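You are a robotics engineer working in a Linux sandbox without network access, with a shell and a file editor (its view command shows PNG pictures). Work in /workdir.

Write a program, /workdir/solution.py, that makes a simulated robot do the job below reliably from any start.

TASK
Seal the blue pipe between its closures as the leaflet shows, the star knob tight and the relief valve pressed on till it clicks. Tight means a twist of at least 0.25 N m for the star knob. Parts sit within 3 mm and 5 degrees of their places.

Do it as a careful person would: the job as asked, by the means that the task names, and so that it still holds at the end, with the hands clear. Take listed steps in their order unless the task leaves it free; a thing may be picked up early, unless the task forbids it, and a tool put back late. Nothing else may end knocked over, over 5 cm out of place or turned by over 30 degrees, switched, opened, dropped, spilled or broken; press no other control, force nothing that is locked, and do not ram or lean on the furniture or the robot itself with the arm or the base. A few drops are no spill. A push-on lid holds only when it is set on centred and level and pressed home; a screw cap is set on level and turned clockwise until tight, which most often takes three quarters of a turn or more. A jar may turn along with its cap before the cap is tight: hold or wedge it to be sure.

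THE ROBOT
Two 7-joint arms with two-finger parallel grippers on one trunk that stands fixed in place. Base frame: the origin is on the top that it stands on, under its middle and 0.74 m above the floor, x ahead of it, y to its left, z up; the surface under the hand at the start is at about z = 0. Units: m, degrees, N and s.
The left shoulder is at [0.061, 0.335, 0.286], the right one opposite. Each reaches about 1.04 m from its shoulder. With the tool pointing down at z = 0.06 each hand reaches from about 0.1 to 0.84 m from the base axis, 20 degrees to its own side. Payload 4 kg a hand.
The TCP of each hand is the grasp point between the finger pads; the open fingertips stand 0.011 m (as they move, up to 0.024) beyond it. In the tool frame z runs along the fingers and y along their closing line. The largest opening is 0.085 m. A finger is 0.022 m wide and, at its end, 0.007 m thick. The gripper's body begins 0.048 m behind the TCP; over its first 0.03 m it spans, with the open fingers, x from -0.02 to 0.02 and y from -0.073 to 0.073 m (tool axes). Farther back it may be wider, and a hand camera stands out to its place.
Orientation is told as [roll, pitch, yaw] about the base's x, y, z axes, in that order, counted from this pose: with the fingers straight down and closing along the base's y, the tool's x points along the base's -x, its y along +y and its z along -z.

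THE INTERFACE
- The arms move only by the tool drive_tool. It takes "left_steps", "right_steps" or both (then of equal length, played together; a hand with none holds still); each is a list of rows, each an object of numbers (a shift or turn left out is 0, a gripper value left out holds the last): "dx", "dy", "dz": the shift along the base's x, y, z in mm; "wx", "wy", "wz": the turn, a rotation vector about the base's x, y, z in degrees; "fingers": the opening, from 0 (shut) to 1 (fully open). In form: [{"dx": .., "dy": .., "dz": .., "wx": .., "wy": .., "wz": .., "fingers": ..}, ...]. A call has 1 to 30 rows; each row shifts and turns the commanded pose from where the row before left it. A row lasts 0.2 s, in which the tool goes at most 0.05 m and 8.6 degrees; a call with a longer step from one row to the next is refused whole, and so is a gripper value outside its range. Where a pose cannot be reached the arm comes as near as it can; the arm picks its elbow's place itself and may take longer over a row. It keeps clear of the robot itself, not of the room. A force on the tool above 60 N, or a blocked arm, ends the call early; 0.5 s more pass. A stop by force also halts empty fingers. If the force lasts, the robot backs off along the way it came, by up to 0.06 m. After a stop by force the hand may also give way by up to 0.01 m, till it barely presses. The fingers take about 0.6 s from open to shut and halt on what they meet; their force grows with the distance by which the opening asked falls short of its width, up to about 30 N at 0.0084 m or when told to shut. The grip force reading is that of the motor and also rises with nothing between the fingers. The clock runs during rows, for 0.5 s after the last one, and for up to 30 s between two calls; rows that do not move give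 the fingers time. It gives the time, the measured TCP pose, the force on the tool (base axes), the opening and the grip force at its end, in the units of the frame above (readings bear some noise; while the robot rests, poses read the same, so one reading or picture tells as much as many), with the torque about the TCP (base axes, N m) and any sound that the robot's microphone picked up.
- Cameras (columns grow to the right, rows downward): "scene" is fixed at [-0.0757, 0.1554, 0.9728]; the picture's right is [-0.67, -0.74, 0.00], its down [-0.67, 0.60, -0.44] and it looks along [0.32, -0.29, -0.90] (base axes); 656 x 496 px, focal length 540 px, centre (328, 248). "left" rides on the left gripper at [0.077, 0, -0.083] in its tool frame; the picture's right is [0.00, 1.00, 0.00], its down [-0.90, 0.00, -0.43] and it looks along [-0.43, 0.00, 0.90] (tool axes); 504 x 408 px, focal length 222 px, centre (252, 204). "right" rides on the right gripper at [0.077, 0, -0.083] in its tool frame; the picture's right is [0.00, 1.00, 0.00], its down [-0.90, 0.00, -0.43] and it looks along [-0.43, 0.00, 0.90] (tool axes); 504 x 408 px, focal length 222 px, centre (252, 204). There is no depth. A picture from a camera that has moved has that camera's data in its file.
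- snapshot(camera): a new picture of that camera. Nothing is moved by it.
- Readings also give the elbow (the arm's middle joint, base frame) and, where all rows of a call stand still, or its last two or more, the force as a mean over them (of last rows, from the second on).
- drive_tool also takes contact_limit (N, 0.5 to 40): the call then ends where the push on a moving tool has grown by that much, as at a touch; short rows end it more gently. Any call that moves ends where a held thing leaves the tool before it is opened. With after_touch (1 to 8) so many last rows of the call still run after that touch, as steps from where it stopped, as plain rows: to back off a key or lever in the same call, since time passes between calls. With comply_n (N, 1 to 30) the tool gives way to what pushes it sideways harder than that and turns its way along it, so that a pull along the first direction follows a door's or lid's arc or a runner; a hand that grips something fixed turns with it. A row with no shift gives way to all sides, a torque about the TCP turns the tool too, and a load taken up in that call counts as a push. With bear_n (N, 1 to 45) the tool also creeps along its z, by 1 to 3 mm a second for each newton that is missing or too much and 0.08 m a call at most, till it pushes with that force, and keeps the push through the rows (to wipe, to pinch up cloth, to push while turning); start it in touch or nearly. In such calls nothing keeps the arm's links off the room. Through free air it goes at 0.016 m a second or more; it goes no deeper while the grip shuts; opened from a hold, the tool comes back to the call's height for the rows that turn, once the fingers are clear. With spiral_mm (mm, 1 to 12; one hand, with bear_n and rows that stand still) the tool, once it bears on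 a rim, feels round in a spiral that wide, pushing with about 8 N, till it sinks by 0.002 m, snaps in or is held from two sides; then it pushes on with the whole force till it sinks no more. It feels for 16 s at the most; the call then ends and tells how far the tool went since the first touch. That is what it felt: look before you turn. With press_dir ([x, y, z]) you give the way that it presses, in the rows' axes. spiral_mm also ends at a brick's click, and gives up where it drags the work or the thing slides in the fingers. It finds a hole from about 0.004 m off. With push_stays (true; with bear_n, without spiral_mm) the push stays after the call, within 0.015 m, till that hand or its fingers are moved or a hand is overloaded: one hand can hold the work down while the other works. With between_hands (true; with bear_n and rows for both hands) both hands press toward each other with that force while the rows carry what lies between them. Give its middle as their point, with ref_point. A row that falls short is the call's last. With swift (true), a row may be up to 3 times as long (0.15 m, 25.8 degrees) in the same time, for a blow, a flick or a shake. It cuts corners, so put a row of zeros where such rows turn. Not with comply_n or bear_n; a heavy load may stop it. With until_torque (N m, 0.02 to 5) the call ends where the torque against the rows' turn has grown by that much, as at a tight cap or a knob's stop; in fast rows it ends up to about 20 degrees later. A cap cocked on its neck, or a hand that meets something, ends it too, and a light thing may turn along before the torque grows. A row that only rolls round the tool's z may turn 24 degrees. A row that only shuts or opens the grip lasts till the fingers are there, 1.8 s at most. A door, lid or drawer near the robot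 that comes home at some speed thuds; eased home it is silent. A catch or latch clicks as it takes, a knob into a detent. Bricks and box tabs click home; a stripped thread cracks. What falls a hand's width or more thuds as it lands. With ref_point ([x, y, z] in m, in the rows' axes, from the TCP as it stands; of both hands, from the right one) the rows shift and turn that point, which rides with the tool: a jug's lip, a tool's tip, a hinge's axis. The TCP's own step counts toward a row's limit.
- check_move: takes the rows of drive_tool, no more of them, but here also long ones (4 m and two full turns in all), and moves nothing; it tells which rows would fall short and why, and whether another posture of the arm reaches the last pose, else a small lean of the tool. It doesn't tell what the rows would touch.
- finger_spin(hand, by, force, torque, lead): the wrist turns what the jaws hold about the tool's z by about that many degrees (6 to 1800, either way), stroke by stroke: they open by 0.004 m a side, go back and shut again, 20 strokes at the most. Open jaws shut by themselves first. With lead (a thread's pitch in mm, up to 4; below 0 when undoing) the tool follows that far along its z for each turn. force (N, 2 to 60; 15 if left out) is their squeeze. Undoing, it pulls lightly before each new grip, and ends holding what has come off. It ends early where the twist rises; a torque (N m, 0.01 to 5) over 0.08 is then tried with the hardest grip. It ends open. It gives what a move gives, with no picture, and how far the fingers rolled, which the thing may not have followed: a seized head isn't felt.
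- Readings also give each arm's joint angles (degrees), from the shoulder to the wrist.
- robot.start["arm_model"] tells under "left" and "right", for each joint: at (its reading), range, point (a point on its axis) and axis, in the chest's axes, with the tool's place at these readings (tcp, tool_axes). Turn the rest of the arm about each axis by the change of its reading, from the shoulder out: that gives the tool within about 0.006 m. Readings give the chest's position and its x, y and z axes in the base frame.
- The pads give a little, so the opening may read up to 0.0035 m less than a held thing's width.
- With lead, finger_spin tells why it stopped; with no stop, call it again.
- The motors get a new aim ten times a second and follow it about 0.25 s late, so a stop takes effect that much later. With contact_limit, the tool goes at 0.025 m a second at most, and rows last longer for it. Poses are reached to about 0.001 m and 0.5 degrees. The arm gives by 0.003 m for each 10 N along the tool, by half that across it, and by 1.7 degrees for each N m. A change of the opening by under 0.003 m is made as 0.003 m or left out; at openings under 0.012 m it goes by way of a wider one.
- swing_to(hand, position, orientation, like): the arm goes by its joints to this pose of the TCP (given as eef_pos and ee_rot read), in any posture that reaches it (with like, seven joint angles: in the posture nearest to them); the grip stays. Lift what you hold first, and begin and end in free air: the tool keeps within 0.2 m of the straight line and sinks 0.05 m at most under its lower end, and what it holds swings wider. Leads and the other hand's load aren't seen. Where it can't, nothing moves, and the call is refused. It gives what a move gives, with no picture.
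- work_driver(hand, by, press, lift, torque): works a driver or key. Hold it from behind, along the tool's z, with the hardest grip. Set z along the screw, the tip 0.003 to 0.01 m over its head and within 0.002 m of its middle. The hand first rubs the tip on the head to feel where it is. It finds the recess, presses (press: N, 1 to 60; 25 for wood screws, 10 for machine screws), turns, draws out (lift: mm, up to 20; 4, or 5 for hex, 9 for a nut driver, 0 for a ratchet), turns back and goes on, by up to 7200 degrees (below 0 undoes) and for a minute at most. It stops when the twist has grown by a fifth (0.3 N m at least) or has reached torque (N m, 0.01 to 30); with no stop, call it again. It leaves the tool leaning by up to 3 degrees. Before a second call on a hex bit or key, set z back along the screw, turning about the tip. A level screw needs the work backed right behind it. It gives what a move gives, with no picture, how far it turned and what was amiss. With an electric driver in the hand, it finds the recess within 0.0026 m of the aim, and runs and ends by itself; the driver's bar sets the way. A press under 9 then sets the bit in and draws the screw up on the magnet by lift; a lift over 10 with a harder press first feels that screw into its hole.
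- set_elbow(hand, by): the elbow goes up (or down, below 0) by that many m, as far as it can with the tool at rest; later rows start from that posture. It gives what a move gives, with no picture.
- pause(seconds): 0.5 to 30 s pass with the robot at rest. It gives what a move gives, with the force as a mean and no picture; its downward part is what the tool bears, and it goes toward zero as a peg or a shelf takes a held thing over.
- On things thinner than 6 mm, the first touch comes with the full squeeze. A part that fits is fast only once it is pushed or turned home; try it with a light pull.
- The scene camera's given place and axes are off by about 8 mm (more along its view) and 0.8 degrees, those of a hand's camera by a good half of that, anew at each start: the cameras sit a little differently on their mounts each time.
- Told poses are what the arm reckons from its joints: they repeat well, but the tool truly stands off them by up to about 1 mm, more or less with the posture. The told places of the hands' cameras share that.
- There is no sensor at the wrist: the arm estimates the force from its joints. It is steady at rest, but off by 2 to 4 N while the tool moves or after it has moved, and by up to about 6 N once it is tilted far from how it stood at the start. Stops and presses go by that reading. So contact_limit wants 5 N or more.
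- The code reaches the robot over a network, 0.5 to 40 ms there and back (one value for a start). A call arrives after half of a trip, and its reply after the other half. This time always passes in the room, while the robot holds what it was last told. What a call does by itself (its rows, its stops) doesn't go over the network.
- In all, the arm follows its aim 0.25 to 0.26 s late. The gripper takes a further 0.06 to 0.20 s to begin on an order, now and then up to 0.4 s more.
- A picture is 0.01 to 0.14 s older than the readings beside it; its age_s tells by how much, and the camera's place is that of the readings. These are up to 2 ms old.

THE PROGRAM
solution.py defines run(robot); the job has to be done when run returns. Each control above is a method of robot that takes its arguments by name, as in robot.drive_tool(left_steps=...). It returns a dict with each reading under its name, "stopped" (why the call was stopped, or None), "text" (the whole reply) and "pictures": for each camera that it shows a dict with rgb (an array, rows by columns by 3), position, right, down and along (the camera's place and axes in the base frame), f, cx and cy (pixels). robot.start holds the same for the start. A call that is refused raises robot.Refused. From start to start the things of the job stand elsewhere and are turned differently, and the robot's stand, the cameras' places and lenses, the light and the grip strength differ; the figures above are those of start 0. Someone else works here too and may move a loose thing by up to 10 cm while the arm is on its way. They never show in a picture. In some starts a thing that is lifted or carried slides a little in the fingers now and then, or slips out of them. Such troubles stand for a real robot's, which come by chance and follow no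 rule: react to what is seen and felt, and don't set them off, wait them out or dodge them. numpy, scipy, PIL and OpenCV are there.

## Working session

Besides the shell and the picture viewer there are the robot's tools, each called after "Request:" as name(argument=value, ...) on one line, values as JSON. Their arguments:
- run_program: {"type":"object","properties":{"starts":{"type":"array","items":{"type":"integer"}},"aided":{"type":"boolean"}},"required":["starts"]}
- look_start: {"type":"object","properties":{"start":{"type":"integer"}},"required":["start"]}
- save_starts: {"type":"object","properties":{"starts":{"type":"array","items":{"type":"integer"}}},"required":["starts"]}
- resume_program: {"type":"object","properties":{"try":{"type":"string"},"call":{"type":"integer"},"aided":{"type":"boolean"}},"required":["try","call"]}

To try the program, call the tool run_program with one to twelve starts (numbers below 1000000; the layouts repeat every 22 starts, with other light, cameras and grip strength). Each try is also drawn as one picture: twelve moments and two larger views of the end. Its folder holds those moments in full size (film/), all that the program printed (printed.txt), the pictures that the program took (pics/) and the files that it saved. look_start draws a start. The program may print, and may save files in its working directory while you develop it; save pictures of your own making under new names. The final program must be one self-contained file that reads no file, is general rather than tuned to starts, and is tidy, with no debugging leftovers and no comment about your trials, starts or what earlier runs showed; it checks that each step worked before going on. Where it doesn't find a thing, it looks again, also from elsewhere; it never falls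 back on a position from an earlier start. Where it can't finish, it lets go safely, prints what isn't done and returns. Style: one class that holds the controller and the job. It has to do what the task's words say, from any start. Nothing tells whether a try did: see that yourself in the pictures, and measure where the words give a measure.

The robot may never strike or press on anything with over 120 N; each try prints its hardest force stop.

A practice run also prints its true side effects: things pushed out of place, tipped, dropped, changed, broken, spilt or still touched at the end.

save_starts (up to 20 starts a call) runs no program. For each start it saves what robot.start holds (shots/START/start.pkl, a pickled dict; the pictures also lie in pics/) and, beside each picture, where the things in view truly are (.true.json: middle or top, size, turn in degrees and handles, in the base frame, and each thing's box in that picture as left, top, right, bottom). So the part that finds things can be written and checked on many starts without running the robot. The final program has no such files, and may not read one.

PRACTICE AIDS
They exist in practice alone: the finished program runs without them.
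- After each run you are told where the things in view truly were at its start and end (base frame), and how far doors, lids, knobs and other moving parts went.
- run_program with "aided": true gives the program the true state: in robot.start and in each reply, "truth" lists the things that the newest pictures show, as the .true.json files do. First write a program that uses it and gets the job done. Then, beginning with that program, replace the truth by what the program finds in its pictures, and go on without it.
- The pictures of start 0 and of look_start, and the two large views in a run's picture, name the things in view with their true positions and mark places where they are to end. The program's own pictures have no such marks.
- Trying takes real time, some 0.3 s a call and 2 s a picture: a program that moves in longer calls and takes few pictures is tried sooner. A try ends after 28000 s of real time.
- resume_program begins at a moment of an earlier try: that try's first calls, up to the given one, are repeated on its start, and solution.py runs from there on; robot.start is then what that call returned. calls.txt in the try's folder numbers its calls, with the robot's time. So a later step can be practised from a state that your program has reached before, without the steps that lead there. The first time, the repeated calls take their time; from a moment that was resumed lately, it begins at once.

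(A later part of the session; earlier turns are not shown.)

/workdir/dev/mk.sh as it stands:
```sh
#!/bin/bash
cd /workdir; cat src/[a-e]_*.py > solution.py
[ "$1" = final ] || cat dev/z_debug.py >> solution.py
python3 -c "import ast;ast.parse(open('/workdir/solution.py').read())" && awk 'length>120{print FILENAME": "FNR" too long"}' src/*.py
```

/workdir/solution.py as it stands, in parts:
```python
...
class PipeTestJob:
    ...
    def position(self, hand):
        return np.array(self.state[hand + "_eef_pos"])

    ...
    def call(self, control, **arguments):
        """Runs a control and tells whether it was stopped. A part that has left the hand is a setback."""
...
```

```bash
cd /workdir; cat src/d_move.py; cat dev/z_debug.py; cat dev/z_seal.py
```

```text
    # Clearance

    def fixtures(self):
        """What rises above the loose things. Until the leaflet is found, only the arms' first room counts as free."""
        if not self.leaflet:
            return [lambda points: -self.first_room(points), lambda points: points[..., 2] - 0.23]
        leaflet, inward = wedge(self.leaflet, LEAFLET_FACES), (self.wall.turn @ turned([-4, 4]))[:, :, 1]
        return [lambda points: leaflet(points) - self.leaflet.error,
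                lambda points: ((self.wall.centre - points) @ inward.T).min(-1) - 0.01]

    def surroundings(self, thing=None):
        """What the hand may meet low over the bench, apart from the thing that it goes for, and with which balls."""
        obstacles = [(lambda points: points[..., 2], WITHOUT_PADS)]
        for other in self.loose:
            if other is not thing:
                sizes = [(other.kind.radius, other.kind.length)] + [PIN] * (other.kind is PEG)
                obstacles += [(drum(other.centre, other.turn[:, 2], radius + other.error, length), WITH_PADS)
                              for radius, length in sizes]
        if self.wall:
            obstacles.append((wedge(self.wall, SHELVED_FACES), WITHOUT_PADS))
        if self.plate:
            balls, beside = WITH_PADS if thing else WITHOUT_PADS, thing and not on_plate(self.plate, thing.centre)
            obstacles.append((wedge(self.plate, PLATE_FACES), WITH_PADS if beside else WITHOUT_PADS))
            obstacles += [(drum(self.on_post(post, 0), UP, post.radius, 2 * post.top), balls) for post in (ROD, NIPPLE)]
            obstacles += [(drum(self.place(step).centre, UP, step.kind.radius, step.kind.length), balls)
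                          for step in self.seated]
        return obstacles

    def gaps(self, hand, joints, width, obstacles, both_arms=True):
        """For each row of joint angles, the least gap to each obstacle, each fixture and each part of the robot.

        Without both arms, the other one counts only as far as it cannot make way.
        """
        centres, radii = self.balls(hand, joints, width)
        gaps = [distance(centres[:, which]) - radii[which] for distance, which in obstacles]
        gaps += [distance(centres) - radii for distance in self.fixtures()]
        gaps += [from_segment(centres, start, end) - radii - radius - 0.007 for start, end, radius in TRUNK]
        gaps += [from_segment(centres[:, 9:], arm.shoulder * FLAT, arm.shoulder) - radii[9:] - 0.059
                 for arm in self.arms.values()]
        gaps.append(from_segment(centres[:, 13:], self.arms[hand].shoulder, centres[:, :1]) - radii[13:] - 0.055)
        other = self.body_of(OTHER[hand]) if both_arms else (self.arms[OTHER[hand]].shoulder + [0.06 * UP], 0.06)
        gaps.append(self.apart(centres, radii, *other) - 0.025)
        return np.stack([gap.min(1) for gap in gaps], 1)

    def body_of(self, hand):
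        centres, radii = self.balls(hand, self.joints(hand)[None], self.width(hand))
        return centres[0], radii

    @staticmethod
    def apart(centres, radii, others, sizes):
        squares = (centres ** 2).sum(-1)[..., None] + (others ** 2).sum(-1) - 2 * centres @ others.T
        return (np.sqrt(np.maximum(squares, 0)) - sizes).min(-1) - radii

    def airway(self, hand, joints):
        """The gaps for an arm that has to stay above everything loose."""
        clutter = (lambda points: points[..., 2] - CLUTTER, slice(7, None))
        return self.gaps(hand, joints, self.width(hand), [clutter])

    # Moving

    def call(self, control, **arguments):
        """Runs a control and tells whether it was stopped. A part that has left the hand is a setback."""
        self.state = getattr(self.robot, control)(**arguments)
        self.clicked |= any(sound in self.state["text"] for sound in ("snap", "click"))
        held = self.held
        if held and (self.width(held.hand) < held.width - 0.008 or self.grip_force(held.hand) < 0.25 * held.force):
            self.held, self.search_around = None, self.position(held.hand)
            self.fallen.append(held.kind)
            raise Setback("the %s slipped out of the hand" % held.kind.name)
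        return bool(self.state["stopped"])

    def drive(self, hand, position, rotation=None, stride=0.03, **options):
        """Moves the tool on a straight line, and tells whether it was stopped."""
        shift, turn = position - self.position(hand), np.zeros(3)
        if rotation is not None:
            turn = Rotation.from_matrix(rotation @ self.rotation(hand).T).as_rotvec(degrees=True)
        count = min(30, int(max(np.linalg.norm(shift) / stride, np.linalg.norm(turn) / 6)) + 1)
        row = dict(zip(("dx", "dy", "dz", "wx", "wy", "wz"), (np.append(1000 * shift, turn) / count).tolist()))
        return self.call("drive_tool", **{hand + "_steps": [row] * count}, **options)

    def settle(self, hand, position, rotation):
        """Corrects the tool's pose until it is within a millimetre."""
        for _ in range(3):
            twist = Rotation.from_matrix(rotation @ self.rotation(hand).T).magnitude()
            if np.linalg.norm(position - self.position(hand)) + 0.05 * twist < 0.001:
                return
            if self.drive(hand, position, rotation):
                raise Setback(self.state["stopped"])
        if np.linalg.norm(position - self.position(hand)) > 0.003:
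            raise Setback("the %s hand does not get to its place" % hand)

    def grip(self, hand, width):
        self.call("drive_tool", **{hand + "_steps": [{"fingers": min(width / FULL_OPENING, 1.0)}]})

    def check_way(self, hand, position, width, obstacles):
        """Makes sure that the arm can shift the tool straight to this place."""
        path, room = self.track(self.arms[hand], self.joints(hand)[None], position - self.position(hand))
        if room[0] < 0.01 or self.gaps(hand, path[0, 1:], width, obstacles).min() < 0:
            raise Setback("something is in the way of the %s hand" % hand)

    def rise(self, hand):
        """Lifts the hand and its load straight up until they are above everything loose."""
        centres, radii = self.body_of(hand)
        lack = CRUISE - (centres[14:, 2] - radii[14:]).min()
        if lack > 0.004:
            self.drive(hand, self.position(hand) + lack * UP, stride=0.02)

    def route(self, hand, goal):
        """Joint angles to go through on the way to the goal, from two random trees that grow toward each other.

        A gap may be as narrow as at one of the ends; a gap to the room has to widen on the way from there.
        """
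        arm, start = self.arms[hand], self.joints(hand)
        ends = np.array([start, goal])
        at_ends = self.airway(hand, ends)
        growth = 0.04 * (np.arange(at_ends.shape[1]) <= len(self.fixtures()))

        def free_share(one, other):
            shares = np.linspace(0, 1, int(np.abs(other - one) @ LEVERS / 0.02) + 2)
            joints = one + shares[:, None] * (other - one)
            away = np.abs(joints[:, None] - ends) @ LEVERS
            needed = np.minimum(0.025, (at_ends - 0.004 + growth * away[..., None]).min(1))
            blocked = np.any(self.airway(hand, joints) < needed, 1)
            return shares[max(blocked.argmax() - 2, 0)] if blocked.any() else 1.0

        def grow(tree, target):
            parent = min(tree, key=lambda path: np.abs(path[-1] - target) @ LEVERS)
            share = free_share(parent[-1], target)
            if share > 0:
                tree.append(parent + [parent[-1] + share * (target - parent[-1])])
            return share

        if free_share(start, goal) == 1:
            return [start, goal]
        trees = [[start]], [[goal]]
        for attempt in range(400):
            spread = np.array([0.7, 0.4, 0.5, 0.5, 0.5, 0.5, 0.8]) * min(0.4 + attempt / 60, 1.6)
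            target = start + self.random.random() * (goal - start) + spread * self.random.normal(size=7)
            target = np.clip(target, arm.low + 0.1, arm.high - 0.1)
            target[3] = max(target[3], 0.5)
            if grow(trees[attempt % 2], target) and grow(trees[1 - attempt % 2], trees[attempt % 2][-1][-1]) == 1:
                break
        else:
            raise NoWay("there is no free way for the %s arm" % hand)
        path = trees[0][-1] + trees[1][-1][-2::-1]
        for _ in range(30):
            i, j = sorted(self.random.choice(len(path) - 1, 2, replace=False))
            cut = [path[k] + self.random.random() * (path[k + 1] - path[k]) for k in (i, j)]
            if free_share(*cut) == 1:
                path = path[:i + 1] + cut + path[j + 1:]
        kept = [0]
        while kept[-1] < len(path) - 1:
            kept.append(next(k for k in range(len(path) - 1, kept[-1], -1)
                             if k == kept[-1] + 1 or free_share(path[kept[-1]], path[k]) == 1))
        return [path[k] for k in kept]

    def swing(self, hand, start, goal):
        """Goes from one posture to the next, in pieces short enough for the arm to accept."""
        tcp, tool = self.forward(self.arms[hand], np.linspace(start, goal, 9))[:2]
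        span, sag = np.abs(goal - start).max(), tcp[[0, -1], 2].min() - tcp[:, 2].min()
        if span < 1.6 and sag < 0.02 and from_segment(tcp, tcp[0], tcp[-1]).max() < 0.08:
            angles = Rotation.from_matrix(tool[-1] @ FINGERS_DOWN).as_euler("xyz", degrees=True)
            try:
                if self.call("swing_to", hand=hand, position=tcp[-1].tolist(), orientation=angles.tolist(),
                             like=np.degrees(goal).tolist()):
                    raise Setback(self.state["stopped"])
                return
            except self.robot.Refused as refusal:
                if span < 0.3:
                    raise NoWay(str(refusal)) from refusal
        self.swing(hand, start, (start + goal) / 2)
        self.swing(hand, (start + goal) / 2, goal)

    def travel(self, hand, goal):
        self.rise(hand)
        path = self.route(hand, goal)
        for start, end in zip(path, path[1:]):
            self.swing(hand, start, end)

    def make_way(self, hand, centres, radii):
        """Takes an arm away from these balls, if it is near them."""
        def gap(joints):
            return self.apart(*self.balls(hand, joints, self.width(hand)), centres, radii).min(1)

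        now = self.joints(hand)
        if gap(now[None])[0] > 0.08:
            return
        grid = np.meshgrid(np.arange(-150, 151, 15), [-15, 0, 20], [25, 45, 70, 95])
        turn, lean, bend = (np.radians(angles).ravel() for angles in grid)
        joints = np.stack([turn, lean, 0 * turn, bend, 0 * turn, np.minimum(np.pi - lean - bend, 1.7),
                           np.full(len(turn), np.clip(now[6], -2.8, 2.8))], 1)
        gaps = self.airway(hand, joints)
        joints = joints[(gaps[:, :-1].min(1) > 0.025) & (gaps[:, -1] > min(self.airway(hand, now[None])[0, -1], 0.025))]
        if len(joints):
            self.travel(hand, joints[(np.abs(joints - now) @ LEVERS - 20 * np.minimum(gap(joints), 0.14)).argmin()])

    def clear_way(self, hand, joints, width, sight=()):
        """Takes the other arm away from these postures and from points that the camera has to see through."""
        centres, radii = self.balls(hand, joints, width)
        self.make_way(OTHER[hand], np.vstack([*centres, *sight]), np.append(np.tile(radii, len(joints)),
                                                                            np.zeros(len(sight))))

    # Searching

    def look_at(self, target, distance):
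        """Looks at a spot with whichever hand gets there most easily, from a place not used before."""
        yaws, tilts = np.meshgrid(np.arange(0, 360, 20) + 20 * self.random.random(), (-15, 0, 15, 30, 45))
        rotations, options = pointing(yaws.ravel(), tilts.ravel()), []
        for hand, mount in self.mounts.items():
            eyes = target - distance * rotations @ mount.axes[2]
            joints, index = self.postures(self.arms[hand], eyes - rotations @ mount.origin, rotations)
            if len(joints):
                eyes, gaps = eyes[index], self.airway(hand, joints)
                centres, radii = self.balls(hand, joints, self.width(hand))
                hidden = (from_segment(centres[:, :14], eyes[:, None], target) - radii[:14]).min(1) < 0.03
                costs = np.abs(joints - self.joints(hand)) @ LEVERS + (gaps[:, -1] < 0.02) + 2 * hidden
                costs += 3 * bool(self.held and self.held.hand == hand) + 4 * (1 - unit(eyes - target)[:, 2])
                for earlier in self.viewpoints[-6:]:
                    costs += 2 * np.exp(-((eyes - earlier) ** 2).sum(1) / (0.3 * distance) ** 2)
                options += [Bag(cost=costs[i], hand=hand, joints=joints[i], eye=eyes[i])
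                            for i in np.flatnonzero(gaps[:, :-1].min(1) > 0.025)]
        for best in sorted(options, key=lambda option: option.cost)[:12:6]:
            with suppress(NoWay):
                self.viewpoints.append(best.eye)
                self.clear_way(best.hand, best.joints[None], self.width(best.hand), np.linspace(best.eye, target, 6))
                self.travel(best.hand, best.joints)
                return self.look(best.hand)
        return self.look("scene")

    def survey(self, kinds):
        """Looks about until the leaflet, the plate and the parts of these kinds have all been seen from near."""
        spots = block(np.arange(-800, 801, 50), np.arange(-900, 901, 50), 0)
        unseen = np.exp(-((spots - self.search_around * FLAT) ** 2).sum(1) / 0.35 ** 2) + 0.01
        for attempt in range(18):
            things = [self.leaflet, self.plate]
            for kind in kinds:
                things += (self.believed(kind) + [None] * kind.count)[:self.missing(kind)]
            vague = [thing for thing in things if thing and thing.error > (0.02 if thing is self.leaflet else 0.004)]
            if vague and attempt < 14:
                aim = vague[attempt % len(vague)]
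                self.look_at(aim.centre, 0.5 if aim is self.leaflet else 0.4)
                self.loose = [thing for thing in self.loose if thing is not aim]
                if self.plate is aim and attempt > 2:
                    self.plate = None
            elif all(things):
                return
            else:
                likely = unseen * [self.on_bench(spot) for spot in spots]
                near = np.linalg.norm(spots[:, None] - spots, axis=2) < 0.17
                target = spots[(near @ likely).argmax()]
                view = self.look_at(target, 0.45)
                away = np.linalg.norm(spots - target, axis=1)
                unseen *= np.where(visible(view, spots) & (away < 0.3), 0.1, np.where(away < 0.17, 0.5, 1))
                self.look("scene")


# ---- debug
import time as _time
np.set_printoptions(precision=1, suppress=True, linewidth=200)
_NAMES={'seal':'pipe seal','filler core':'filler core','pipe':'test pipe','top closure':'top closure','star knob':'star knob','relief valve':'relief valve'}
import pickle as _pickle
_LOG=[]
def _wrap(name, after=None, before=None):
    old=getattr(PipeTestJob,name)
    def new(s,*a,**k):
        if before: before(s,*a,**k)
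        try: r=old(s,*a,**k)
        except Setback:
            if name=='call': after(s,None,*a,**k)
            raise
        if after: after(s,r,*a,**k)
        return r
    setattr(PipeTestJob,name,new)
def _call(s,r,control,**k):
    st=s.state; hand=k.get('hand') or ('left' if 'left_steps' in k else 'right')
    snd=[l for l in st['text'].split('\n') if not any(l.startswith(x) for x in('left_','right_','chest','time_s','left joints','right joints'))]
    rows=k.get(hand+'_steps'); what=control if not rows else 'drive %dx%s %s'%(len(rows),{a:round(b,2) for a,b in rows[0].items() if abs(b)>.005 or a=='fingers'},{a:b for a,b in k.items() if 'steps' not in a} or '')
    dev=' dev%.0f'%np.abs(np.array(k['like'])-st[hand+'_joint angles']).max() if 'like' in k else ''
    print('   %6.1f %s %s%s ->'%(st['time_s'],hand[0],what,dev),1000*s.position(hand),st[hand+'_ee_rot'],'F',st[hand+'_contact_force'],'w',round(1000*s.width(hand),1),st[hand+'_grip_force'],snd or '')
_wrap('call',_call)
_n=[0]; _V=[0]
def _err(c,name):
    T=[x for x in _LOG[-1]['truth'] or [] if x['name']==name]
    if not T: return ''
    x=min(T,key=lambda x:np.linalg.norm(c-x['centre'])); return ' e%s'%(1000*(c-x['centre']))+(' T%d'%x['tilt'] if x.get('tilt',0)%180 else '')
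def _look(s,camera,picture=None):
    truth=s.robot.start.get('truth')
    if picture is None:
        r=s.robot.snapshot(camera=camera); picture=r['pictures'][camera]; truth=r.get('truth'); _n[0]+=1
    import copy
    _LOG.append(dict(cam=camera,n=_n[0],state={k:v for k,v in s.state.items() if k not in('pictures','truth','arm_model')},pic={k:v for k,v in picture.items() if k!='rgb'},truth=truth,
        held=s.held and dict(kind=s.held.kind.name,hand=s.held.hand,centre=s.held.centre,turn=s.held.turn,tc=s.held.centre,tt=s.held.turn),seated=len(s.seated),plate=s.plate and (s.plate.centre,s.plate.turn)))
    t=_time.process_time(); v=_old_look(s,camera,picture); out=[]
    if camera in HANDS: _LOG[-1]['mount']=(s.mounts[camera].origin,s.mounts[camera].axes)
    err=_err
    if v.plate: out.append('plate q%.2f s%.2f u%.1f %s yaw%.1f%s'%(v.plate.quality,v.plate.shown,1000*v.plate.error,1000*v.plate.centre[:2],heading(v.plate.turn[:,0]),err(v.plate.centre+.0935*UP,'bottom closure')))
    else: out.append('noplate %s'%[(round(float(g.quality),2),round(g.shown,2)) for g in v.guesses])
    if s.held and s.held.hand==camera:
        h=s.held; out.append('HELD q%s s%.2f d%s r%s%s'%([round(float(x),2) for x in np.reshape([x.quality for x in v.tries],(7,-1)).max(1)],v.held.shown,1000*(v.hold.centre-v.hold.old.centre),np.degrees(np.cross(v.hold.old.turn[:,2],v.hold.turn[:,2])),err(s.position(camera)+s.rotation(camera)@v.hold.centre,_NAMES[h.kind.name]))+(' ADOPT' if h.centre is v.hold.centre else '')+' now'+err(s.position(camera)+s.rotation(camera)@h.centre,_NAMES[h.kind.name]))
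    print('   LOOK %d %s %.1fs'%(_n[0],camera,_time.process_time()-t),' | '.join(out))
    if not s.held: print('        ',' | '.join('%s%s%s p%d q%.2f l%.2f u%.1f%s'%('*' if getattr(x,'view',0) is v else '',x.kind.name.split()[-1],(1000*x.centre[:2]).round(),angle_between(x.turn[:,2],UP),x.credit,x.lead,1000*x.error,err(x.centre,_NAMES.get(x.kind.name)) if getattr(x,'view',0) is v else '') for x in s.loose))
    _V[0]=v
    return v
_old_look=PipeTestJob.look; PipeTestJob.look=_look
def _plan(s,r,step,thing,goal,*a):
    if not hasattr(thing,"error") or not goal or goal.centre[2]<step.foot or not hasattr(goal,"turn") or hasattr(goal,"kind"): return
    print('  PLAN',step.name,1000*thing.centre,'none' if not r else '%s cost %.2f pick %.2f drop %.2f tilt %.0f slant %.0f'%(r.hold.hand,r.cost,r.pick.cost,r.drop.cost,angle_between(r.pick.rotation[:,2],-UP),angle_between(r.drop.rotation[:,2],-UP)),r and np.degrees(r.pick.path[0]))
_wrap('plan',_plan)
_wrap('assemble',before=lambda s,step:print('STEP',step.name,s.state['time_s']))
_wrap('lower',lambda s,r,step,*a:print('      foot %.1f (rest %.1f)'%(1000*s.foot_height(),1000*step.rest)))
_wrap('settle',lambda s,r,hand,*a:print('      joints',np.degrees(s.joints(hand))))
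_wrap('inspect',lambda s,r,step,*a:print('      SEAT %s foot %.1f (rest %.1f, home %.1f) q%.2f s%.2f'%(step.name,1000*r.foot,1000*step.rest,1000*step.foot,r.quality,r.shown),1000*(r.centre-s.place(step).centre)[:2],'tilt %.0f'%angle_between(r.turn[:,2],step.turn[:,2]),_err(r.centre,_NAMES[step.kind.name])))
_run=run
def run(robot):
    try: _run(robot)
    finally: _pickle.dump(dict(log=_LOG,start={k:v for k,v in robot.start.items() if k!='pictures'}),open('log.pkl','wb'))

# ---- test: ways to seat the lower seal
def _tr(s):
    s.look(s.hold.hand); T=_LOG[-1]['truth'] or []
    return [(x['centre'],x['tilt']) for x in T if x['name']=='pipe seal' and x['centre'][2]>.02],[x['centre'][:2] for x in T if x['name']=='bottom closure']
def _seat(s,step):
    hand=s.held.hand
    s.align(step); s.lower(step,0.195,8); s.align(step); s.lower(step,0.045,8)
    for mode in _MODES:
      for off in ((1.5,0),(-1.5,0),(0,1.5),(0,-1.5),(2.5,0),(0,2.5)):
        aside=turned(heading(s.rotation(hand)[:,1])-90)@(off[0],off[1],0)/1000
        s.align(step,aside); s.lower(step,step.rest-0.012,10,aside); foot=1000*s.foot_height()
        if mode=='wiggle':
            rows=[dict(dx=d[0],dy=d[1],dz=-0.15) for d in np.diff(1.6*np.vstack([[0,0,0],turned(np.arange(0,361,30))[:,:,0],[0,0,0]]),axis=0).tolist()]
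            s.call('drive_tool',**{hand+'_steps':rows})
        if mode=='press':
            s.held=None; s.grip(hand,step.width+0.003); a=_tr(s)
            s.drive(hand,s.position(hand)-0.008*UP,stride=.002,contact_limit=12); s.drive(hand,s.position(hand)+0.003*UP)
        else: a=None
        s.release(step); s.seated.append(step)
        print('RESULT',mode,off,'foot %.1f'%foot,a,_tr(s),'seen %.1f'%(1000*s.inspect(step).foot))
        s.take_back(step)
    raise SystemExit
PipeTestJob.seat=_seat
_MODES=['press','wiggle']
_run2=_run
def _run(robot):
    try: _run2(robot)
    except SystemExit: pass
```

```bash
cd /workdir; grep -h RESULT runs/032*/printed.txt | cut -c1-260; ls runs | tail -5; ls runs/032_start12/pics | head -50 | tr '\n' ' '; grep -n "LOOK\|RESULT" runs/032_start12/printed.txt | cut -c1-90 | sed -n 14,50p
```

```text
RESULT press (1.5, 0) foot 21.9 ([([0.188, 0.048, 0.03], 6)], [[0.189, 0.069]]) ([([0.188, 0.047, 0.03], 5)], [[0.189, 0.069]]) seen 22.1
RESULT press (-1.5, 0) foot 22.8 ([([0.191, 0.047, 0.03], 6)], [[0.189, 0.069]]) ([([0.191, 0.046, 0.03], 7)], [[0.189, 0.069]]) seen 21.6
RESULT press (0, 1.5) foot 21.8 ([([0.189, 0.046, 0.028], 0)], [[0.189, 0.069]]) ([([0.189, 0.047, 0.028], 0)], [[0.189, 0.069]]) seen 21.3
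RESULT press (0, -1.5) foot 23.1 ([([0.19, 0.048, 0.03], 6)], [[0.189, 0.069]]) ([([0.19, 0.047, 0.028], 0)], [[0.189, 0.069]]) seen 20.7
RESULT press (2.5, 0) foot 21.8 ([([0.188, 0.047, 0.03], 6)], [[0.189, 0.069]]) ([([0.188, 0.047, 0.028], 0)], [[0.189, 0.069]]) seen 20.8
RESULT press (0, 2.5) foot 22.4 ([([0.189, 0.046, 0.03], 4)], [[0.189, 0.069]]) ([([0.189, 0.046, 0.028], 0)], [[0.189, 0.069]]) seen 20.7
RESULT wiggle (1.5, 0) foot 19.7 None ([([0.188, 0.047, 0.028], 0)], [[0.189, 0.069]]) seen 20.9
RESULT wiggle (-1.5, 0) foot 22.0 None ([([0.19, 0.047, 0.03], 6)], [[0.189, 0.069]]) seen 21.4
RESULT wiggle (0, 1.5) foot 22.7 None ([([0.189, 0.046, 0.03], 5)], [[0.189, 0.069]]) seen 21.4
RESULT wiggle (0, -1.5) foot 23.3 None ([([0.189, 0.047, 0.028], 0)], [[0.189, 0.069]]) seen 20.8
RESULT wiggle (2.5, 0) foot 22.5 None ([([0.189, 0.047, 0.029], 4)], [[0.189, 0.069]]) seen 21.7
RESULT wiggle (0, 2.5) foot 24.6 None ([([0.189, 0.044, 0.031], 8)], [[0.189, 0.069]]) seen 22.1
RESULT press (1.5, 0) foot 21.7 ([([0.183, 0.059, 0.03], 6)], [[0.179, 0.08]]) ([([0.183, 0.059, 0.03], 6)], [[0.179, 0.08]]) seen 22.4
RESULT press (-1.5, 0) foot 21.8 ([([0.186, 0.057, 0.03], 6)], [[0.179, 0.08]]) ([([0.185, 0.058, 0.029], 4)], [[0.179, 0.08]]) seen 21.1
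RESULT press (0, 1.5) foot 22.0 ([([0.184, 0.058, 0.029], 4)], [[0.179, 0.08]]) ([([0.185, 0.058, 0.03], 5)], [[0.179, 0.08]]) seen 21.6
RESULT press (0, -1.5) foot 23.1 ([([0.185, 0.059, 0.03], 5)], [[0.179, 0.08]]) ([([0.185, 0.058, 0.028], 0)], [[0.179, 0.08]]) seen 21.1
RESULT press (2.5, 0) foot 21.3 ([([0.184, 0.059, 0.03], 5)], [[0.179, 0.08]]) ([([0.184, 0.058, 0.028], 0)], [[0.179, 0.08]]) seen 20.9
RESULT press (0, 2.5) foot 23.8 ([([0.184, 0.057, 0.03], 6)], [[0.179, 0.08]]) ([([0.184, 0.058, 0.028], 0)], [[0.179, 0.08]]) seen 20.9
RESULT wiggle (1.5, 0) foot 18.9 None ([([0.184, 0.058, 0.028], 0)], [[0.179, 0.08]]) seen 20.9
RESULT wiggle (-1.5, 0) foot 22.0 None ([([0.188, 0.057, 0.031], 8)], [[0.179, 0.08]]) seen 19.8
RESULT wiggle (0, 1.5) foot 22.5 None ([([0.185, 0.057, 0.03], 5)], [[0.179, 0.08]]) seen 22.3
RESULT wiggle (0, -1.5) foot 22.3 None ([([0.185, 0.058, 0.029], 4)], [[0.179, 0.08]]) seen 21.2
RESULT wiggle (2.5, 0) foot 22.9 None ([([0.183, 0.059, 0.03], 6)], [[0.179, 0.08]]) seen 22.7
RESULT wiggle (0, 2.5) foot 22.9 None ([([0.183, 0.056, 0.03], 7)], [[0.179, 0.08]]) seen 22.5
029_start30
030_start12
031_start12
032_start12
032_start23
000_left.json 000_left.png 000_right.json 000_right.png 000_scene.json 000_scene.png 003_right.json 003_right.png 012_right.json 012_right.png 015_right.json 015_right.png 018_right.json 018_right.png 021_right.json 021_right.png 025_right.json 025_right.png 029_right.json 029_right.png 032_right.json 032_right.png 035_right.json 035_right.png 039_right.json 039_right.png 044_right.json 044_right.png 045_right.json 045_right.png 047_right.json 047_right.png 050_right.json 050_right.png 054_right.json 054_right.png 059_right.json 059_right.png 064_right.json 064_right.png 065_right.json 065_right.png 067_right.json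 067_right.png 070_right.json 070_right.png 076_right.json 076_right.png 080_right.json 080_right.png 57:   LOOK 11 right 0.3s plate q0.59 s0.73 u2.8 [187.3  69.4] yaw90.9 e[-1.7  0.4 -0.5]
59:   LOOK 12 right 0.3s plate q0.59 s0.73 u2.8 [187.3  69.4] yaw90.9 e[-1.7  0.4 -0.5]
62:RESULT press (1.5, 0) foot 21.9 ([([0.188, 0.048, 0.03], 6)], [[0.189, 0.069]]) ([([0.1
64:   LOOK 13 right 0.3s plate q0.61 s0.73 u2.8 [187.3  69.4] yaw90.9 e[-1.7  0.4 -0.5]
68:   LOOK 14 right 0.4s plate q0.63 s0.82 u1.7 [187.6  69.3] yaw90.9 e[-1.4  0.3 -0.5]
75:   LOOK 15 right 0.7s plate q0.56 s0.72 u2.3 [187.6  69.7] yaw90.8 e[-1.4  0.7 -0.5] | 
81:   LOOK 16 right 0.6s plate q0.56 s0.77 u2.7 [187.7  69.3] yaw90.8 e[-1.3  0.3 -0.5]
86:   LOOK 17 right 0.3s plate q0.54 s0.74 u2.9 [187.2  69.7] yaw90.7 e[-1.8  0.7 -0.5]
88:   LOOK 18 right 0.3s plate q0.53 s0.73 u2.9 [187.1  69.7] yaw90.7 e[-1.9  0.7 -0.5]
91:RESULT press (-1.5, 0) foot 22.8 ([([0.191, 0.047, 0.03], 6)], [[0.189, 0.069]]) ([([0.
93:   LOOK 19 right 0.3s plate q0.53 s0.73 u2.9 [187.1  69.7] yaw90.7 e[-1.9  0.7 -0.5]
97:   LOOK 20 right 0.5s plate q0.62 s0.83 u1.8 [187.8  69.4] yaw90.8 e[-1.2  0.4 -0.5]
105:   LOOK 21 right 0.6s plate q0.55 s0.73 u2.3 [187.3  69.3] yaw90.8 e[-1.7  0.3 -0.5] |
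111:   LOOK 22 right 0.4s plate q0.45 s0.81 u4.3 [186.6  69.7] yaw90.8 e[-2.4  0.7 -0.5]
116:   LOOK 23 right 0.2s plate q0.46 s0.75 u4.6 [186.8  69.6] yaw90.4 e[-2.2  0.6 -0.5]
118:   LOOK 24 right 0.2s plate q0.46 s0.75 u4.6 [186.8  69.7] yaw90.3 e[-2.2  0.7 -0.5]
121:RESULT press (0, 1.5) foot 21.8 ([([0.189, 0.046, 0.028], 0)], [[0.189, 0.069]]) ([([0
123:   LOOK 25 right 0.2s plate q0.49 s0.75 u4.6 [187.1  69.6] yaw90.6 e[-1.9  0.6 -0.5]
127:   LOOK 26 right 0.4s plate q0.61 s0.82 u1.7 [187.5  69.7] yaw90.9 e[-1.5  0.7 -0.5]
137:   LOOK 27 right 0.7s plate q0.61 s0.72 u2.3 [187.8  69.4] yaw90.8 e[-1.2  0.4 -0.5] |
145:   LOOK 28 right 0.5s plate q0.58 s0.78 u2.6 [187.5  69.4] yaw90.7 e[-1.5  0.4 -0.5]
150:   LOOK 29 right 0.3s plate q0.57 s0.71 u3.1 [187.4  69.2] yaw90.8 e[-1.6  0.2 -0.5]
152:   LOOK 30 right 0.3s plate q0.57 s0.71 u3.1 [187.4  69.2] yaw90.8 e[-1.6  0.2 -0.5]
155:RESULT press (0, -1.5) foot 23.1 ([([0.19, 0.048, 0.03], 6)], [[0.189, 0.069]]) ([([0.
157:   LOOK 31 right 0.2s plate q0.57 s0.71 u3.1 [187.5  69.3] yaw90.8 e[-1.5  0.3 -0.5]
161:   LOOK 32 right 0.4s plate q0.66 s0.82 u1.7 [187.8  69.4] yaw90.8 e[-1.2  0.4 -0.5]
169:   LOOK 33 right 0.7s plate q0.56 s0.72 u2.4 [187.4  69.5] yaw90.8 e[-1.6  0.5 -0.5] |
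177:   LOOK 34 right 0.5s plate q0.51 s0.77 u2.6 [187.   69.6] yaw90.9 e[-2.   0.6 -0.5]
182:   LOOK 35 right 0.3s plate q0.57 s0.74 u2.7 [187.5  69.3] yaw90.9 e[-1.5  0.3 -0.5]
184:   LOOK 36 right 0.3s plate q0.58 s0.74 u2.7 [187.5  69.3] yaw90.8 e[-1.5  0.3 -0.5]
187:RESULT press (2.5, 0) foot 21.8 ([([0.188, 0.047, 0.03], 6)], [[0.189, 0.069]]) ([([0.
189:   LOOK 37 right 0.3s plate q0.59 s0.74 u2.7 [187.6  69.2] yaw90.9 e[-1.4  0.2 -0.5]
193:   LOOK 38 right 0.5s plate q0.63 s0.82 u1.7 [187.6  69.5] yaw90.9 e[-1.4  0.5 -0.5]
203:   LOOK 39 right 0.6s plate q0.57 s0.72 u2.3 [187.8  69.4] yaw90.8 e[-1.2  0.4 -0.5] |
209:   LOOK 40 right 0.6s plate q0.61 s0.77 u2.6 [187.8  69.3] yaw90.8 e[-1.2  0.3 -0.5]
214:   LOOK 41 right 0.2s plate q0.52 s0.71 u3.1 [187.4  69.3] yaw90.8 e[-1.6  0.3 -0.5]
216:   LOOK 42 right 0.3s plate q0.53 s0.71 u3.1 [187.5  69.3] yaw90.8 e[-1.5  0.3 -0.5]
```

```bash
cd /workdir; python3 - <<'E'
import cv2,glob,numpy as np
fs=sorted(glob.glob('runs/032_start12/pics/*right.png'))
print([ (i,f[-13:]) for i,f in enumerate(fs)][8:32])
ims=[]
for i in (12,18,24,30):
    im=cv2.imread(fs[i]); ims.append(cv2.resize(im[130:330,130:380],None,fx=2.6,fy=2.6,interpolation=cv2.INTER_CUBIC))
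cv2.imwrite('/tmp/a.png',np.vstack([np.hstack(ims[:2]),np.hstack(ims[2:])]))
E
```

```text
[(8, '032_right.png'), (9, '035_right.png'), (10, '039_right.png'), (11, '044_right.png'), (12, '045_right.png'), (13, '047_right.png'), (14, '050_right.png'), (15, '054_right.png'), (16, '059_right.png'), (17, '064_right.png'), (18, '065_right.png'), (19, '067_right.png'), (20, '070_right.png'), (21, '076_right.png'), (22, '080_right.png'), (23, '085_right.png'), (24, '086_right.png'), (25, '088_right.png'), (26, '091_right.png'), (27, '099_right.png'), (28, '106_right.png'), (29, '110_right.png'), (30, '111_right.png'), (31, '114_right.png')]
```

View /tmp/a.png

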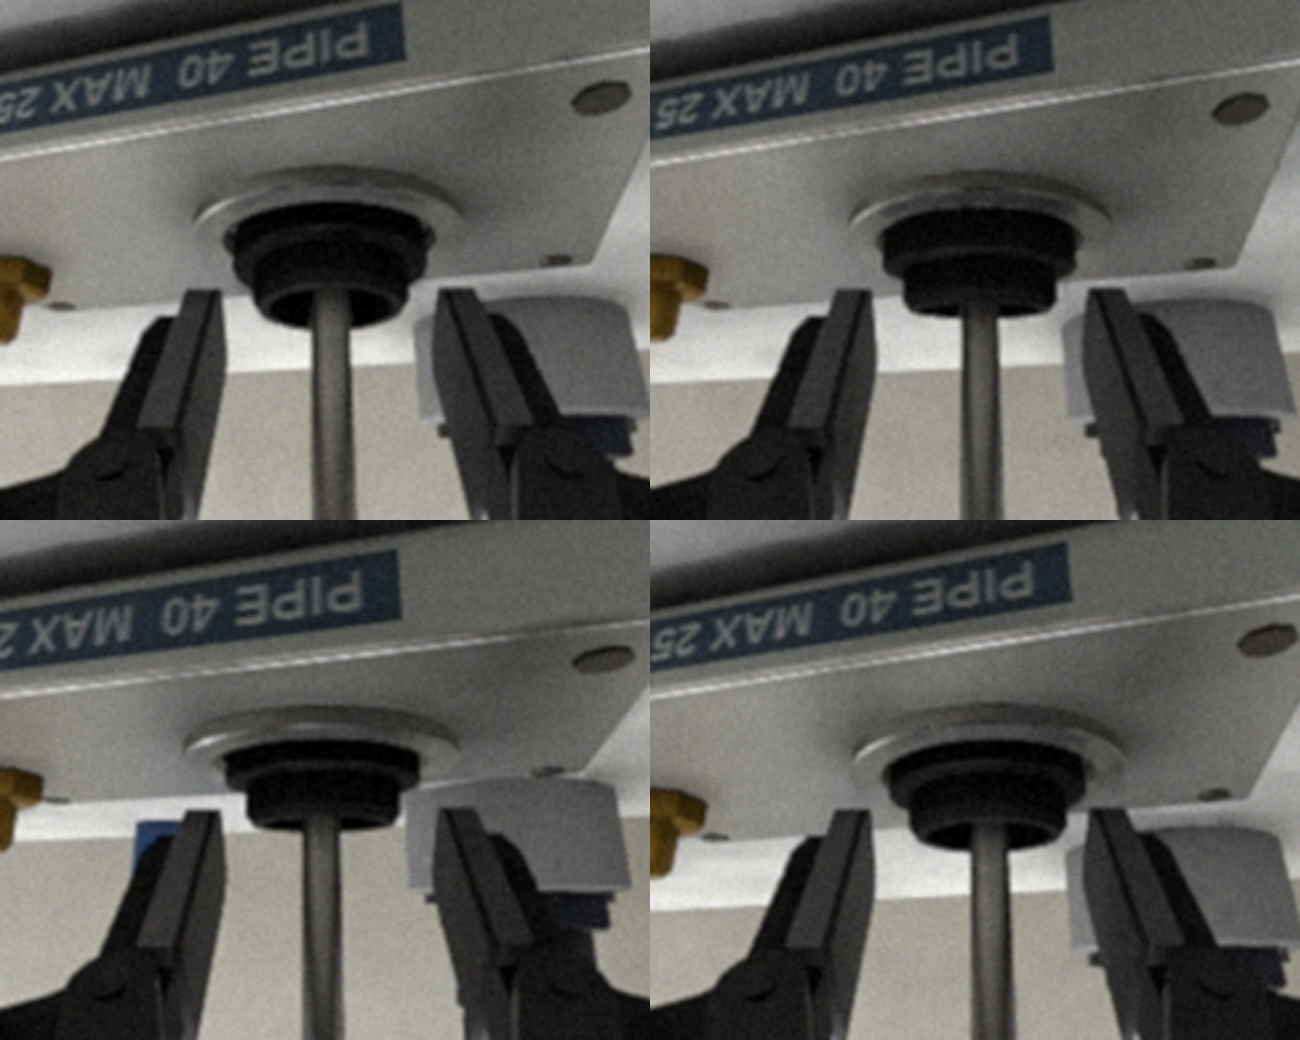

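```bash
cd /workdir; python3 - <<'E'
s=open('dev/z_seal.py').read()
s=s.replace("        if mode=='press':","""        if mode.startswith('spiral'):
            t0=s.state['time_s']; p0=s.position(hand)
            s.call('drive_tool',**{hand+'_steps':[{}]*2},bear_n=int(mode[6:]),spiral_mm=3,press_dir=[0,0,-1])
            print('RESULT  spiral %.1fs'%(s.state['time_s']-t0),1000*(s.position(hand)-p0),s.state['stopped'],[l for l in s.state['text'].split('\\n') if not any(l.startswith(x) for x in('left_','right_','chest','time_s'))])
        if mode=='press':""")
s=s.replace("_MODES=['press','wiggle']","_MODES=['spiral10','spiral5']")
open('dev/z_seal.py','w').write(s)
E
dev/mk.sh; cat dev/z_seal.py >> solution.py
```

```text
(no output)
```

Request:
run_program(starts=[12,23], aided=true)

```text
start 12: the program ran to its end; ended at 365 s after 210 calls; force stops 0; side effects: pt seal low is still touched; picture: runs/033_start12/film.png
truly, at the start (base frame, m): bottom closure middle [0.189, 0.069, 0.094], turned 90.0 degrees; pipe seal middle [0.014, 0.101, 0.008], turned -106.0 degrees; filler core middle [0.233, 0.279, 0.065], turned -76.0 degrees; test pipe middle [-0.037, 0.206, 0.06], turned -48.0 degrees; pipe seal middle [0.185, -0.053, 0.008], turned -97.0 degrees; top closure middle [0.042, -0.233, 0.01], turned -78.0 degrees; star knob middle [0.175, -0.165, 0.012], turned 61.0 degrees; relief valve middle [0.318, -0.186, 0.02], turned -118.0 degrees; leaflet middle [0.428, 0.105, 0.133], turned -79.0 degrees; core peg middle [0.233, 0.279, 0.016], turned -76.0 degrees; reagent bottle middle [0.54, -0.39, 0.078], turned -105.0 degrees
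truly, at the end (base frame, m): bottom closure middle [0.189, 0.069, 0.094], turned 90.0 degrees; pipe seal middle [0.19, 0.047, 0.044], turned -131.0 degrees; filler core middle [0.233, 0.279, 0.065], turned -76.0 degrees; test pipe middle [-0.037, 0.206, 0.06], turned -48.0 degrees; pipe seal middle [0.185, -0.053, 0.008], turned -97.0 degrees; top closure middle [0.042, -0.233, 0.01], turned -78.0 degrees; star knob middle [0.175, -0.165, 0.012], turned 61.0 degrees; relief valve middle [0.318, -0.186, 0.02], turned -118.0 degrees; leaflet middle [0.428, 0.105, 0.133], turned -79.0 degrees; core peg middle [0.233, 0.279, 0.016], turned -76.0 degrees
. ] | *seal[187. -52.] p180 q0.88 l0.15 u2.8 e[ 1.9  1.  -0. ] | knob[ 176. -160.] p0 q0.83 l0.15 u3.6 | core[233. 279.] p0 q0.81 l0.15 u1.6 | valve[ 321. -186.] p0 q0.79 l0.15 u1.7 | peg[233. 279.] p0 q0.78 l0.15 u1.9 | *pipe[-38. 206.] p0 q0.73 l0.15 u1.7 e[-0.9 -0.3 -0. ]
      SEAT lower seal foot 20.8 (rest 20.0, home 20.0) q0.61 s1.00 [-0.5 -0.5] tilt 5  e[-1.9  0.8  0.8]
RESULT spiral5 (0, 2.5) foot 23.4 None ([([0.189, 0.046, 0.028], 0)], [[0.189, 0.069]]) seen 20.8
    357.3 r drive 1x{'fingers': 0.58}  -> [195.5  46.6  53.8] [-0.8, -38.1, -176.2] F [0.2, 0.2, -0.5] w 49.7 0.0 
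   LOOK 67 right 0.3s plate q0.51 s0.69 u2.9 [186.4  69.1] yaw91.1 e[-2.6  0.1 -0.5]
         *closure[  44. -229.] p0 q0.89 l0.15 u2.8 e[ 1.7  4.3 -0. ] | *seal[187. -52.] p180 q0.88 l0.15 u2.8 e[ 1.9  1.  -0. ] | knob[ 176. -160.] p0 q0.83 l0.15 u3.6 | core[233. 279.] p0 q0.81 l0.15 u1.6 | valve[ 321. -186.] p0 q0.79 l0.15 u1.7 | peg[233. 279.] p0 q0.78 l0.15 u1.9 | *pipe[-38. 206.] p0 q0.73 l0.15 u1.7 e[-0.9 -0.3 -0. ]
      SEAT lower seal foot 19.9 (rest 20.0, home 20.0) q0.66 s1.00 [-2.3 -0.7] tilt 7  e[-3.7  0.6 -0.1]
    359.4 r drive 6x{'dx': -0.38, 'dy': 0.07, 'dz': 4.94, 'wx': -0.1, 'wy': -0.02, 'wz': 0.01} {'contact_limit': 8} -> [193.6  47.3  83.3] [-0.2, -37.8, -176.6] F [-1.7, -0.6, -2.3] w 49.7 0.0 
   LOOK 68 right 0.5s plate q0.57 s0.83 u1.6 [187.1  69.2] yaw91.1 e[-1.9  0.2 -0.5]
         *seal[187. -52.] p180 q0.91 l0.15 u2.2 e[ 1.6  0.6 -0. ] | *closure[  44. -229.] p0 q0.89 l0.15 u2.8 e[ 1.7  4.3 -0. ] | knob[ 176. -160.] p0 q0.83 l0.15 u3.6 | core[233. 279.] p0 q0.81 l0.15 u1.6 | valve[ 321. -186.] p0 q0.79 l0.15 u1.7 | peg[233. 279.] p0 q0.78 l0.15 u1.9 | *pipe[-38. 206.] p0 q0.73 l0.15 u1.7 e[-0.9 -0.3 -0. ]
      SEAT lower seal foot 20.3 (rest 20.0, home 20.0) q0.70 s1.00 [ 0.6 -0.5] tilt 8  e[-0.9  0.6  0.3]
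    361.7 r drive 6x{'dx': 0.4, 'dy': -0.04, 'dz': -4.91, 'wx': -0.03, 'wy': 0.03, 'wz': 0.02} {'contact_limit': 8} -> [195.6  47.5  53.6] [0.1, -38.4, -176.8] F [-0.1, 1.1, -0.5] w 49.7 0.2 
    362.4 r drive 1x{'dx': 0.43, 'dy': -0.41, 'dz': 0.24, 'wx': 0.1, 'wy': -0.39, 'wz': 0.11}  -> [195.6  47.6  53.7] [-0.2, -37.9, -176.6] F [-0.5, 1.0, -0.7] w 49.7 0.1 
      joints [ 37.   52.9 -21.2  93.6 -13.4  61.4 -41.5]
    364.0 r drive 1x{'fingers': 0.29}  -> [195.7  47.4  53.9] [-0.2, -37.9, -176.1] F [-0.3, 1.2, -0.7] w 30.4 30.0 
    365.4 r drive 4x{'dz': 3.75}  -> [196.1  47.2  69.4] [-0.2, -37.8, -176.1] F [-0.9, 0.8, -2.7] w 30.4 30.4

start 23: the program ran to its end; ended at 512 s after 265 calls; force stops 0; side effects: pt core is still touched; picture: runs/033_start23/film.png
truly, at the start (base frame, m): bottom closure middle [0.179, 0.08, 0.094], turned 104.0 degrees; pipe seal middle [0.165, 0.234, 0.008], turned -52.0 degrees; filler core middle [0.267, 0.328, 0.065], turned -75.0 degrees; test pipe middle [0.185, 0.314, 0.06], turned -52.0 degrees; pipe seal middle [0.204, -0.081, 0.008], turned -112.0 degrees; top closure middle [0.126, -0.164, 0.01], turned -18.0 degrees; star knob middle [0.332, -0.086, 0.012], turned -75.0 degrees; relief valve middle [0.246, -0.163, 0.011], turned 29.0 degrees; leaflet middle [0.51, 0.09, 0.133], turned -99.0 degrees; reagent bottle middle [0.59, -0.34, 0.078], turned -105.0 degrees; core peg middle [0.267, 0.328, 0.016], turned -75.0 degrees
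truly, at the end (base frame, m): bottom closure middle [0.178, 0.075, 0.094], turned 103.0 degrees; pipe seal middle [0.183, 0.053, 0.028], turned -74.0 degrees; filler core middle [0.182, 0.053, 0.092], turned -45.0 degrees; test pipe middle [0.185, 0.314, 0.06], turned -52.0 degrees; pipe seal middle [0.204, -0.081, 0.008], turned -112.0 degrees; top closure middle [0.126, -0.164, 0.01], turned -18.0 degrees; star knob middle [0.332, -0.086, 0.012], turned -75.0 degrees; relief valve middle [0.246, -0.163, 0.011], turned 29.0 degrees; leaflet middle [0.51, 0.09, 0.133], turned -99.0 degrees; core peg middle [0.267, 0.328, 0.016], turned -75.0 degrees
. 328.] p0 q0.71 l0.15 u1.2 | *seal[185. 315.] p0 q0.32 l0.15 u2.0 e[  1.6 262.  -20. ] | *seal[194. 864.] p0 q0.47 l0.15 u22.8 e[ 11.5 811.2 -20. ]
      SEAT filler core foot 22.2 (rest 20.0, home 20.0) q0.64 s1.00 [-0.3 -0.3] tilt 0  e[-0.5  0.5  2.2]
RESULT spiral5 (0, 2.5) foot 21.0 None ([([0.183, 0.053, 0.028], 0)], [[0.178, 0.075]]) seen 22.2
    504.1 r drive 1x{'fingers': 0.46}  -> [187.4  49.2 145.2] [0.3, -30.1, 141.1] F [-1.8, 0.2, -3.4] w 38.7 0.1 
   LOOK 91 right 0.7s plate q0.75 s0.87 u1.6 [177.   75.5] yaw102.7 e[-1.   0.5 -0.5]
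         *pipe[185. 314.] p0 q0.93 l0.15 u1.8 e[ 0.5  0.2 -0. ] | closure[ 126. -164.] p0 q0.94 l0.15 u2.5 | knob[332. -86.] p0 q0.91 l0.15 u1.5 | valve[ 246. -163.] p89 q0.88 l0.15 u2.4 | seal[204. -81.] p180 q0.83 l0.15 u2.8 | *peg[266. 328.] p0 q0.71 l0.15 u1.2 | *seal[185. 315.] p0 q0.32 l0.15 u2.0 e[  1.6 262.  -20. ] | *seal[194. 865.] p0 q0.48 l0.15 u22.9 e[ 11.4 811.9 -20. ]
      SEAT filler core foot 22.2 (rest 20.0, home 20.0) q0.64 s1.00 [-0.3 -0.3] tilt 0  e[-0.5  0.7  2.2]
    506.8 r drive 7x{'dx': 0.04, 'dy': -0.07, 'dz': 4.45, 'wx': 0.02, 'wy': -0.03} {'contact_limit': 8} -> [188.6  46.4 174.4] [0.4, -29.6, 141.0] F [-3.0, 0.0, -2.8] w 38.7 0.0 
   LOOK 92 right 0.4s plate q0.68 s0.95 u1.5 [177.   75.2] yaw102.6 e[-1.   0.2 -0.5]
         *pipe[185. 314.] p0 q0.93 l0.15 u1.8 e[ 0.5  0.2 -0. ] | closure[ 126. -164.] p0 q0.94 l0.15 u2.5 | knob[332. -86.] p0 q0.91 l0.15 u1.5 | valve[ 246. -163.] p89 q0.88 l0.15 u2.4 | seal[204. -81.] p180 q0.83 l0.15 u2.8 | *peg[266. 328.] p0 q0.71 l0.15 u1.2 | *seal[194. 867.] p0 q0.51 l0.15 u19.4 e[ 11.3 814.4 -20. ] | *knob[-43. 880.] p0 q0.53 l0.15 u22.5 e[-375.1  965.6   -0.5] | *seal[185. 315.] p0 q0.32 l0.15 u2.0 e[  1.6 262.  -20. ]
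      SEAT filler core foot 19.5 (rest 20.0, home 20.0) q0.70 s1.00 [-0.2 -0.4] tilt 1  e[-0.4  0.4 -0.5]
    509.1 r drive 7x{'dx': -0.11, 'dy': 0.29, 'dz': -4.39, 'wx': 0.07, 'wy': 0.01, 'wz': 0.01} {'contact_limit': 8} -> [188.7  48.2 143.5] [-0.1, -29.9, 141.3] F [-2.7, 0.3, -2.9] w 38.7 0.0 
    509.8 r drive 1x{'dx': -0.9, 'dy': 0.25, 'dz': 0.19, 'wx': -0.01, 'wy': 0.13}  -> [187.   48.5 143.5] [-0.2, -29.9, 141.4] F [-2.2, -0.6, -3.1] w 38.7 0.0 
      joints [ 42.7  26.6  -7.9 116.7 -39.   44.8 -58.3]
    510.8 r drive 1x{'fingers': 0.0}  -> [187.3  48.6 143.5] [0.4, -30.0, 141.1] F [-1.5, -0.3, -2.2] w 20.8 27.7 
    511.9 r drive 3x{'dz': 5.0}  -> [187.4  48.9 158.7] [0.4, -30.0, 141.2] F [-1.8, -0.8, -2.3] w 20.8 27.8
```

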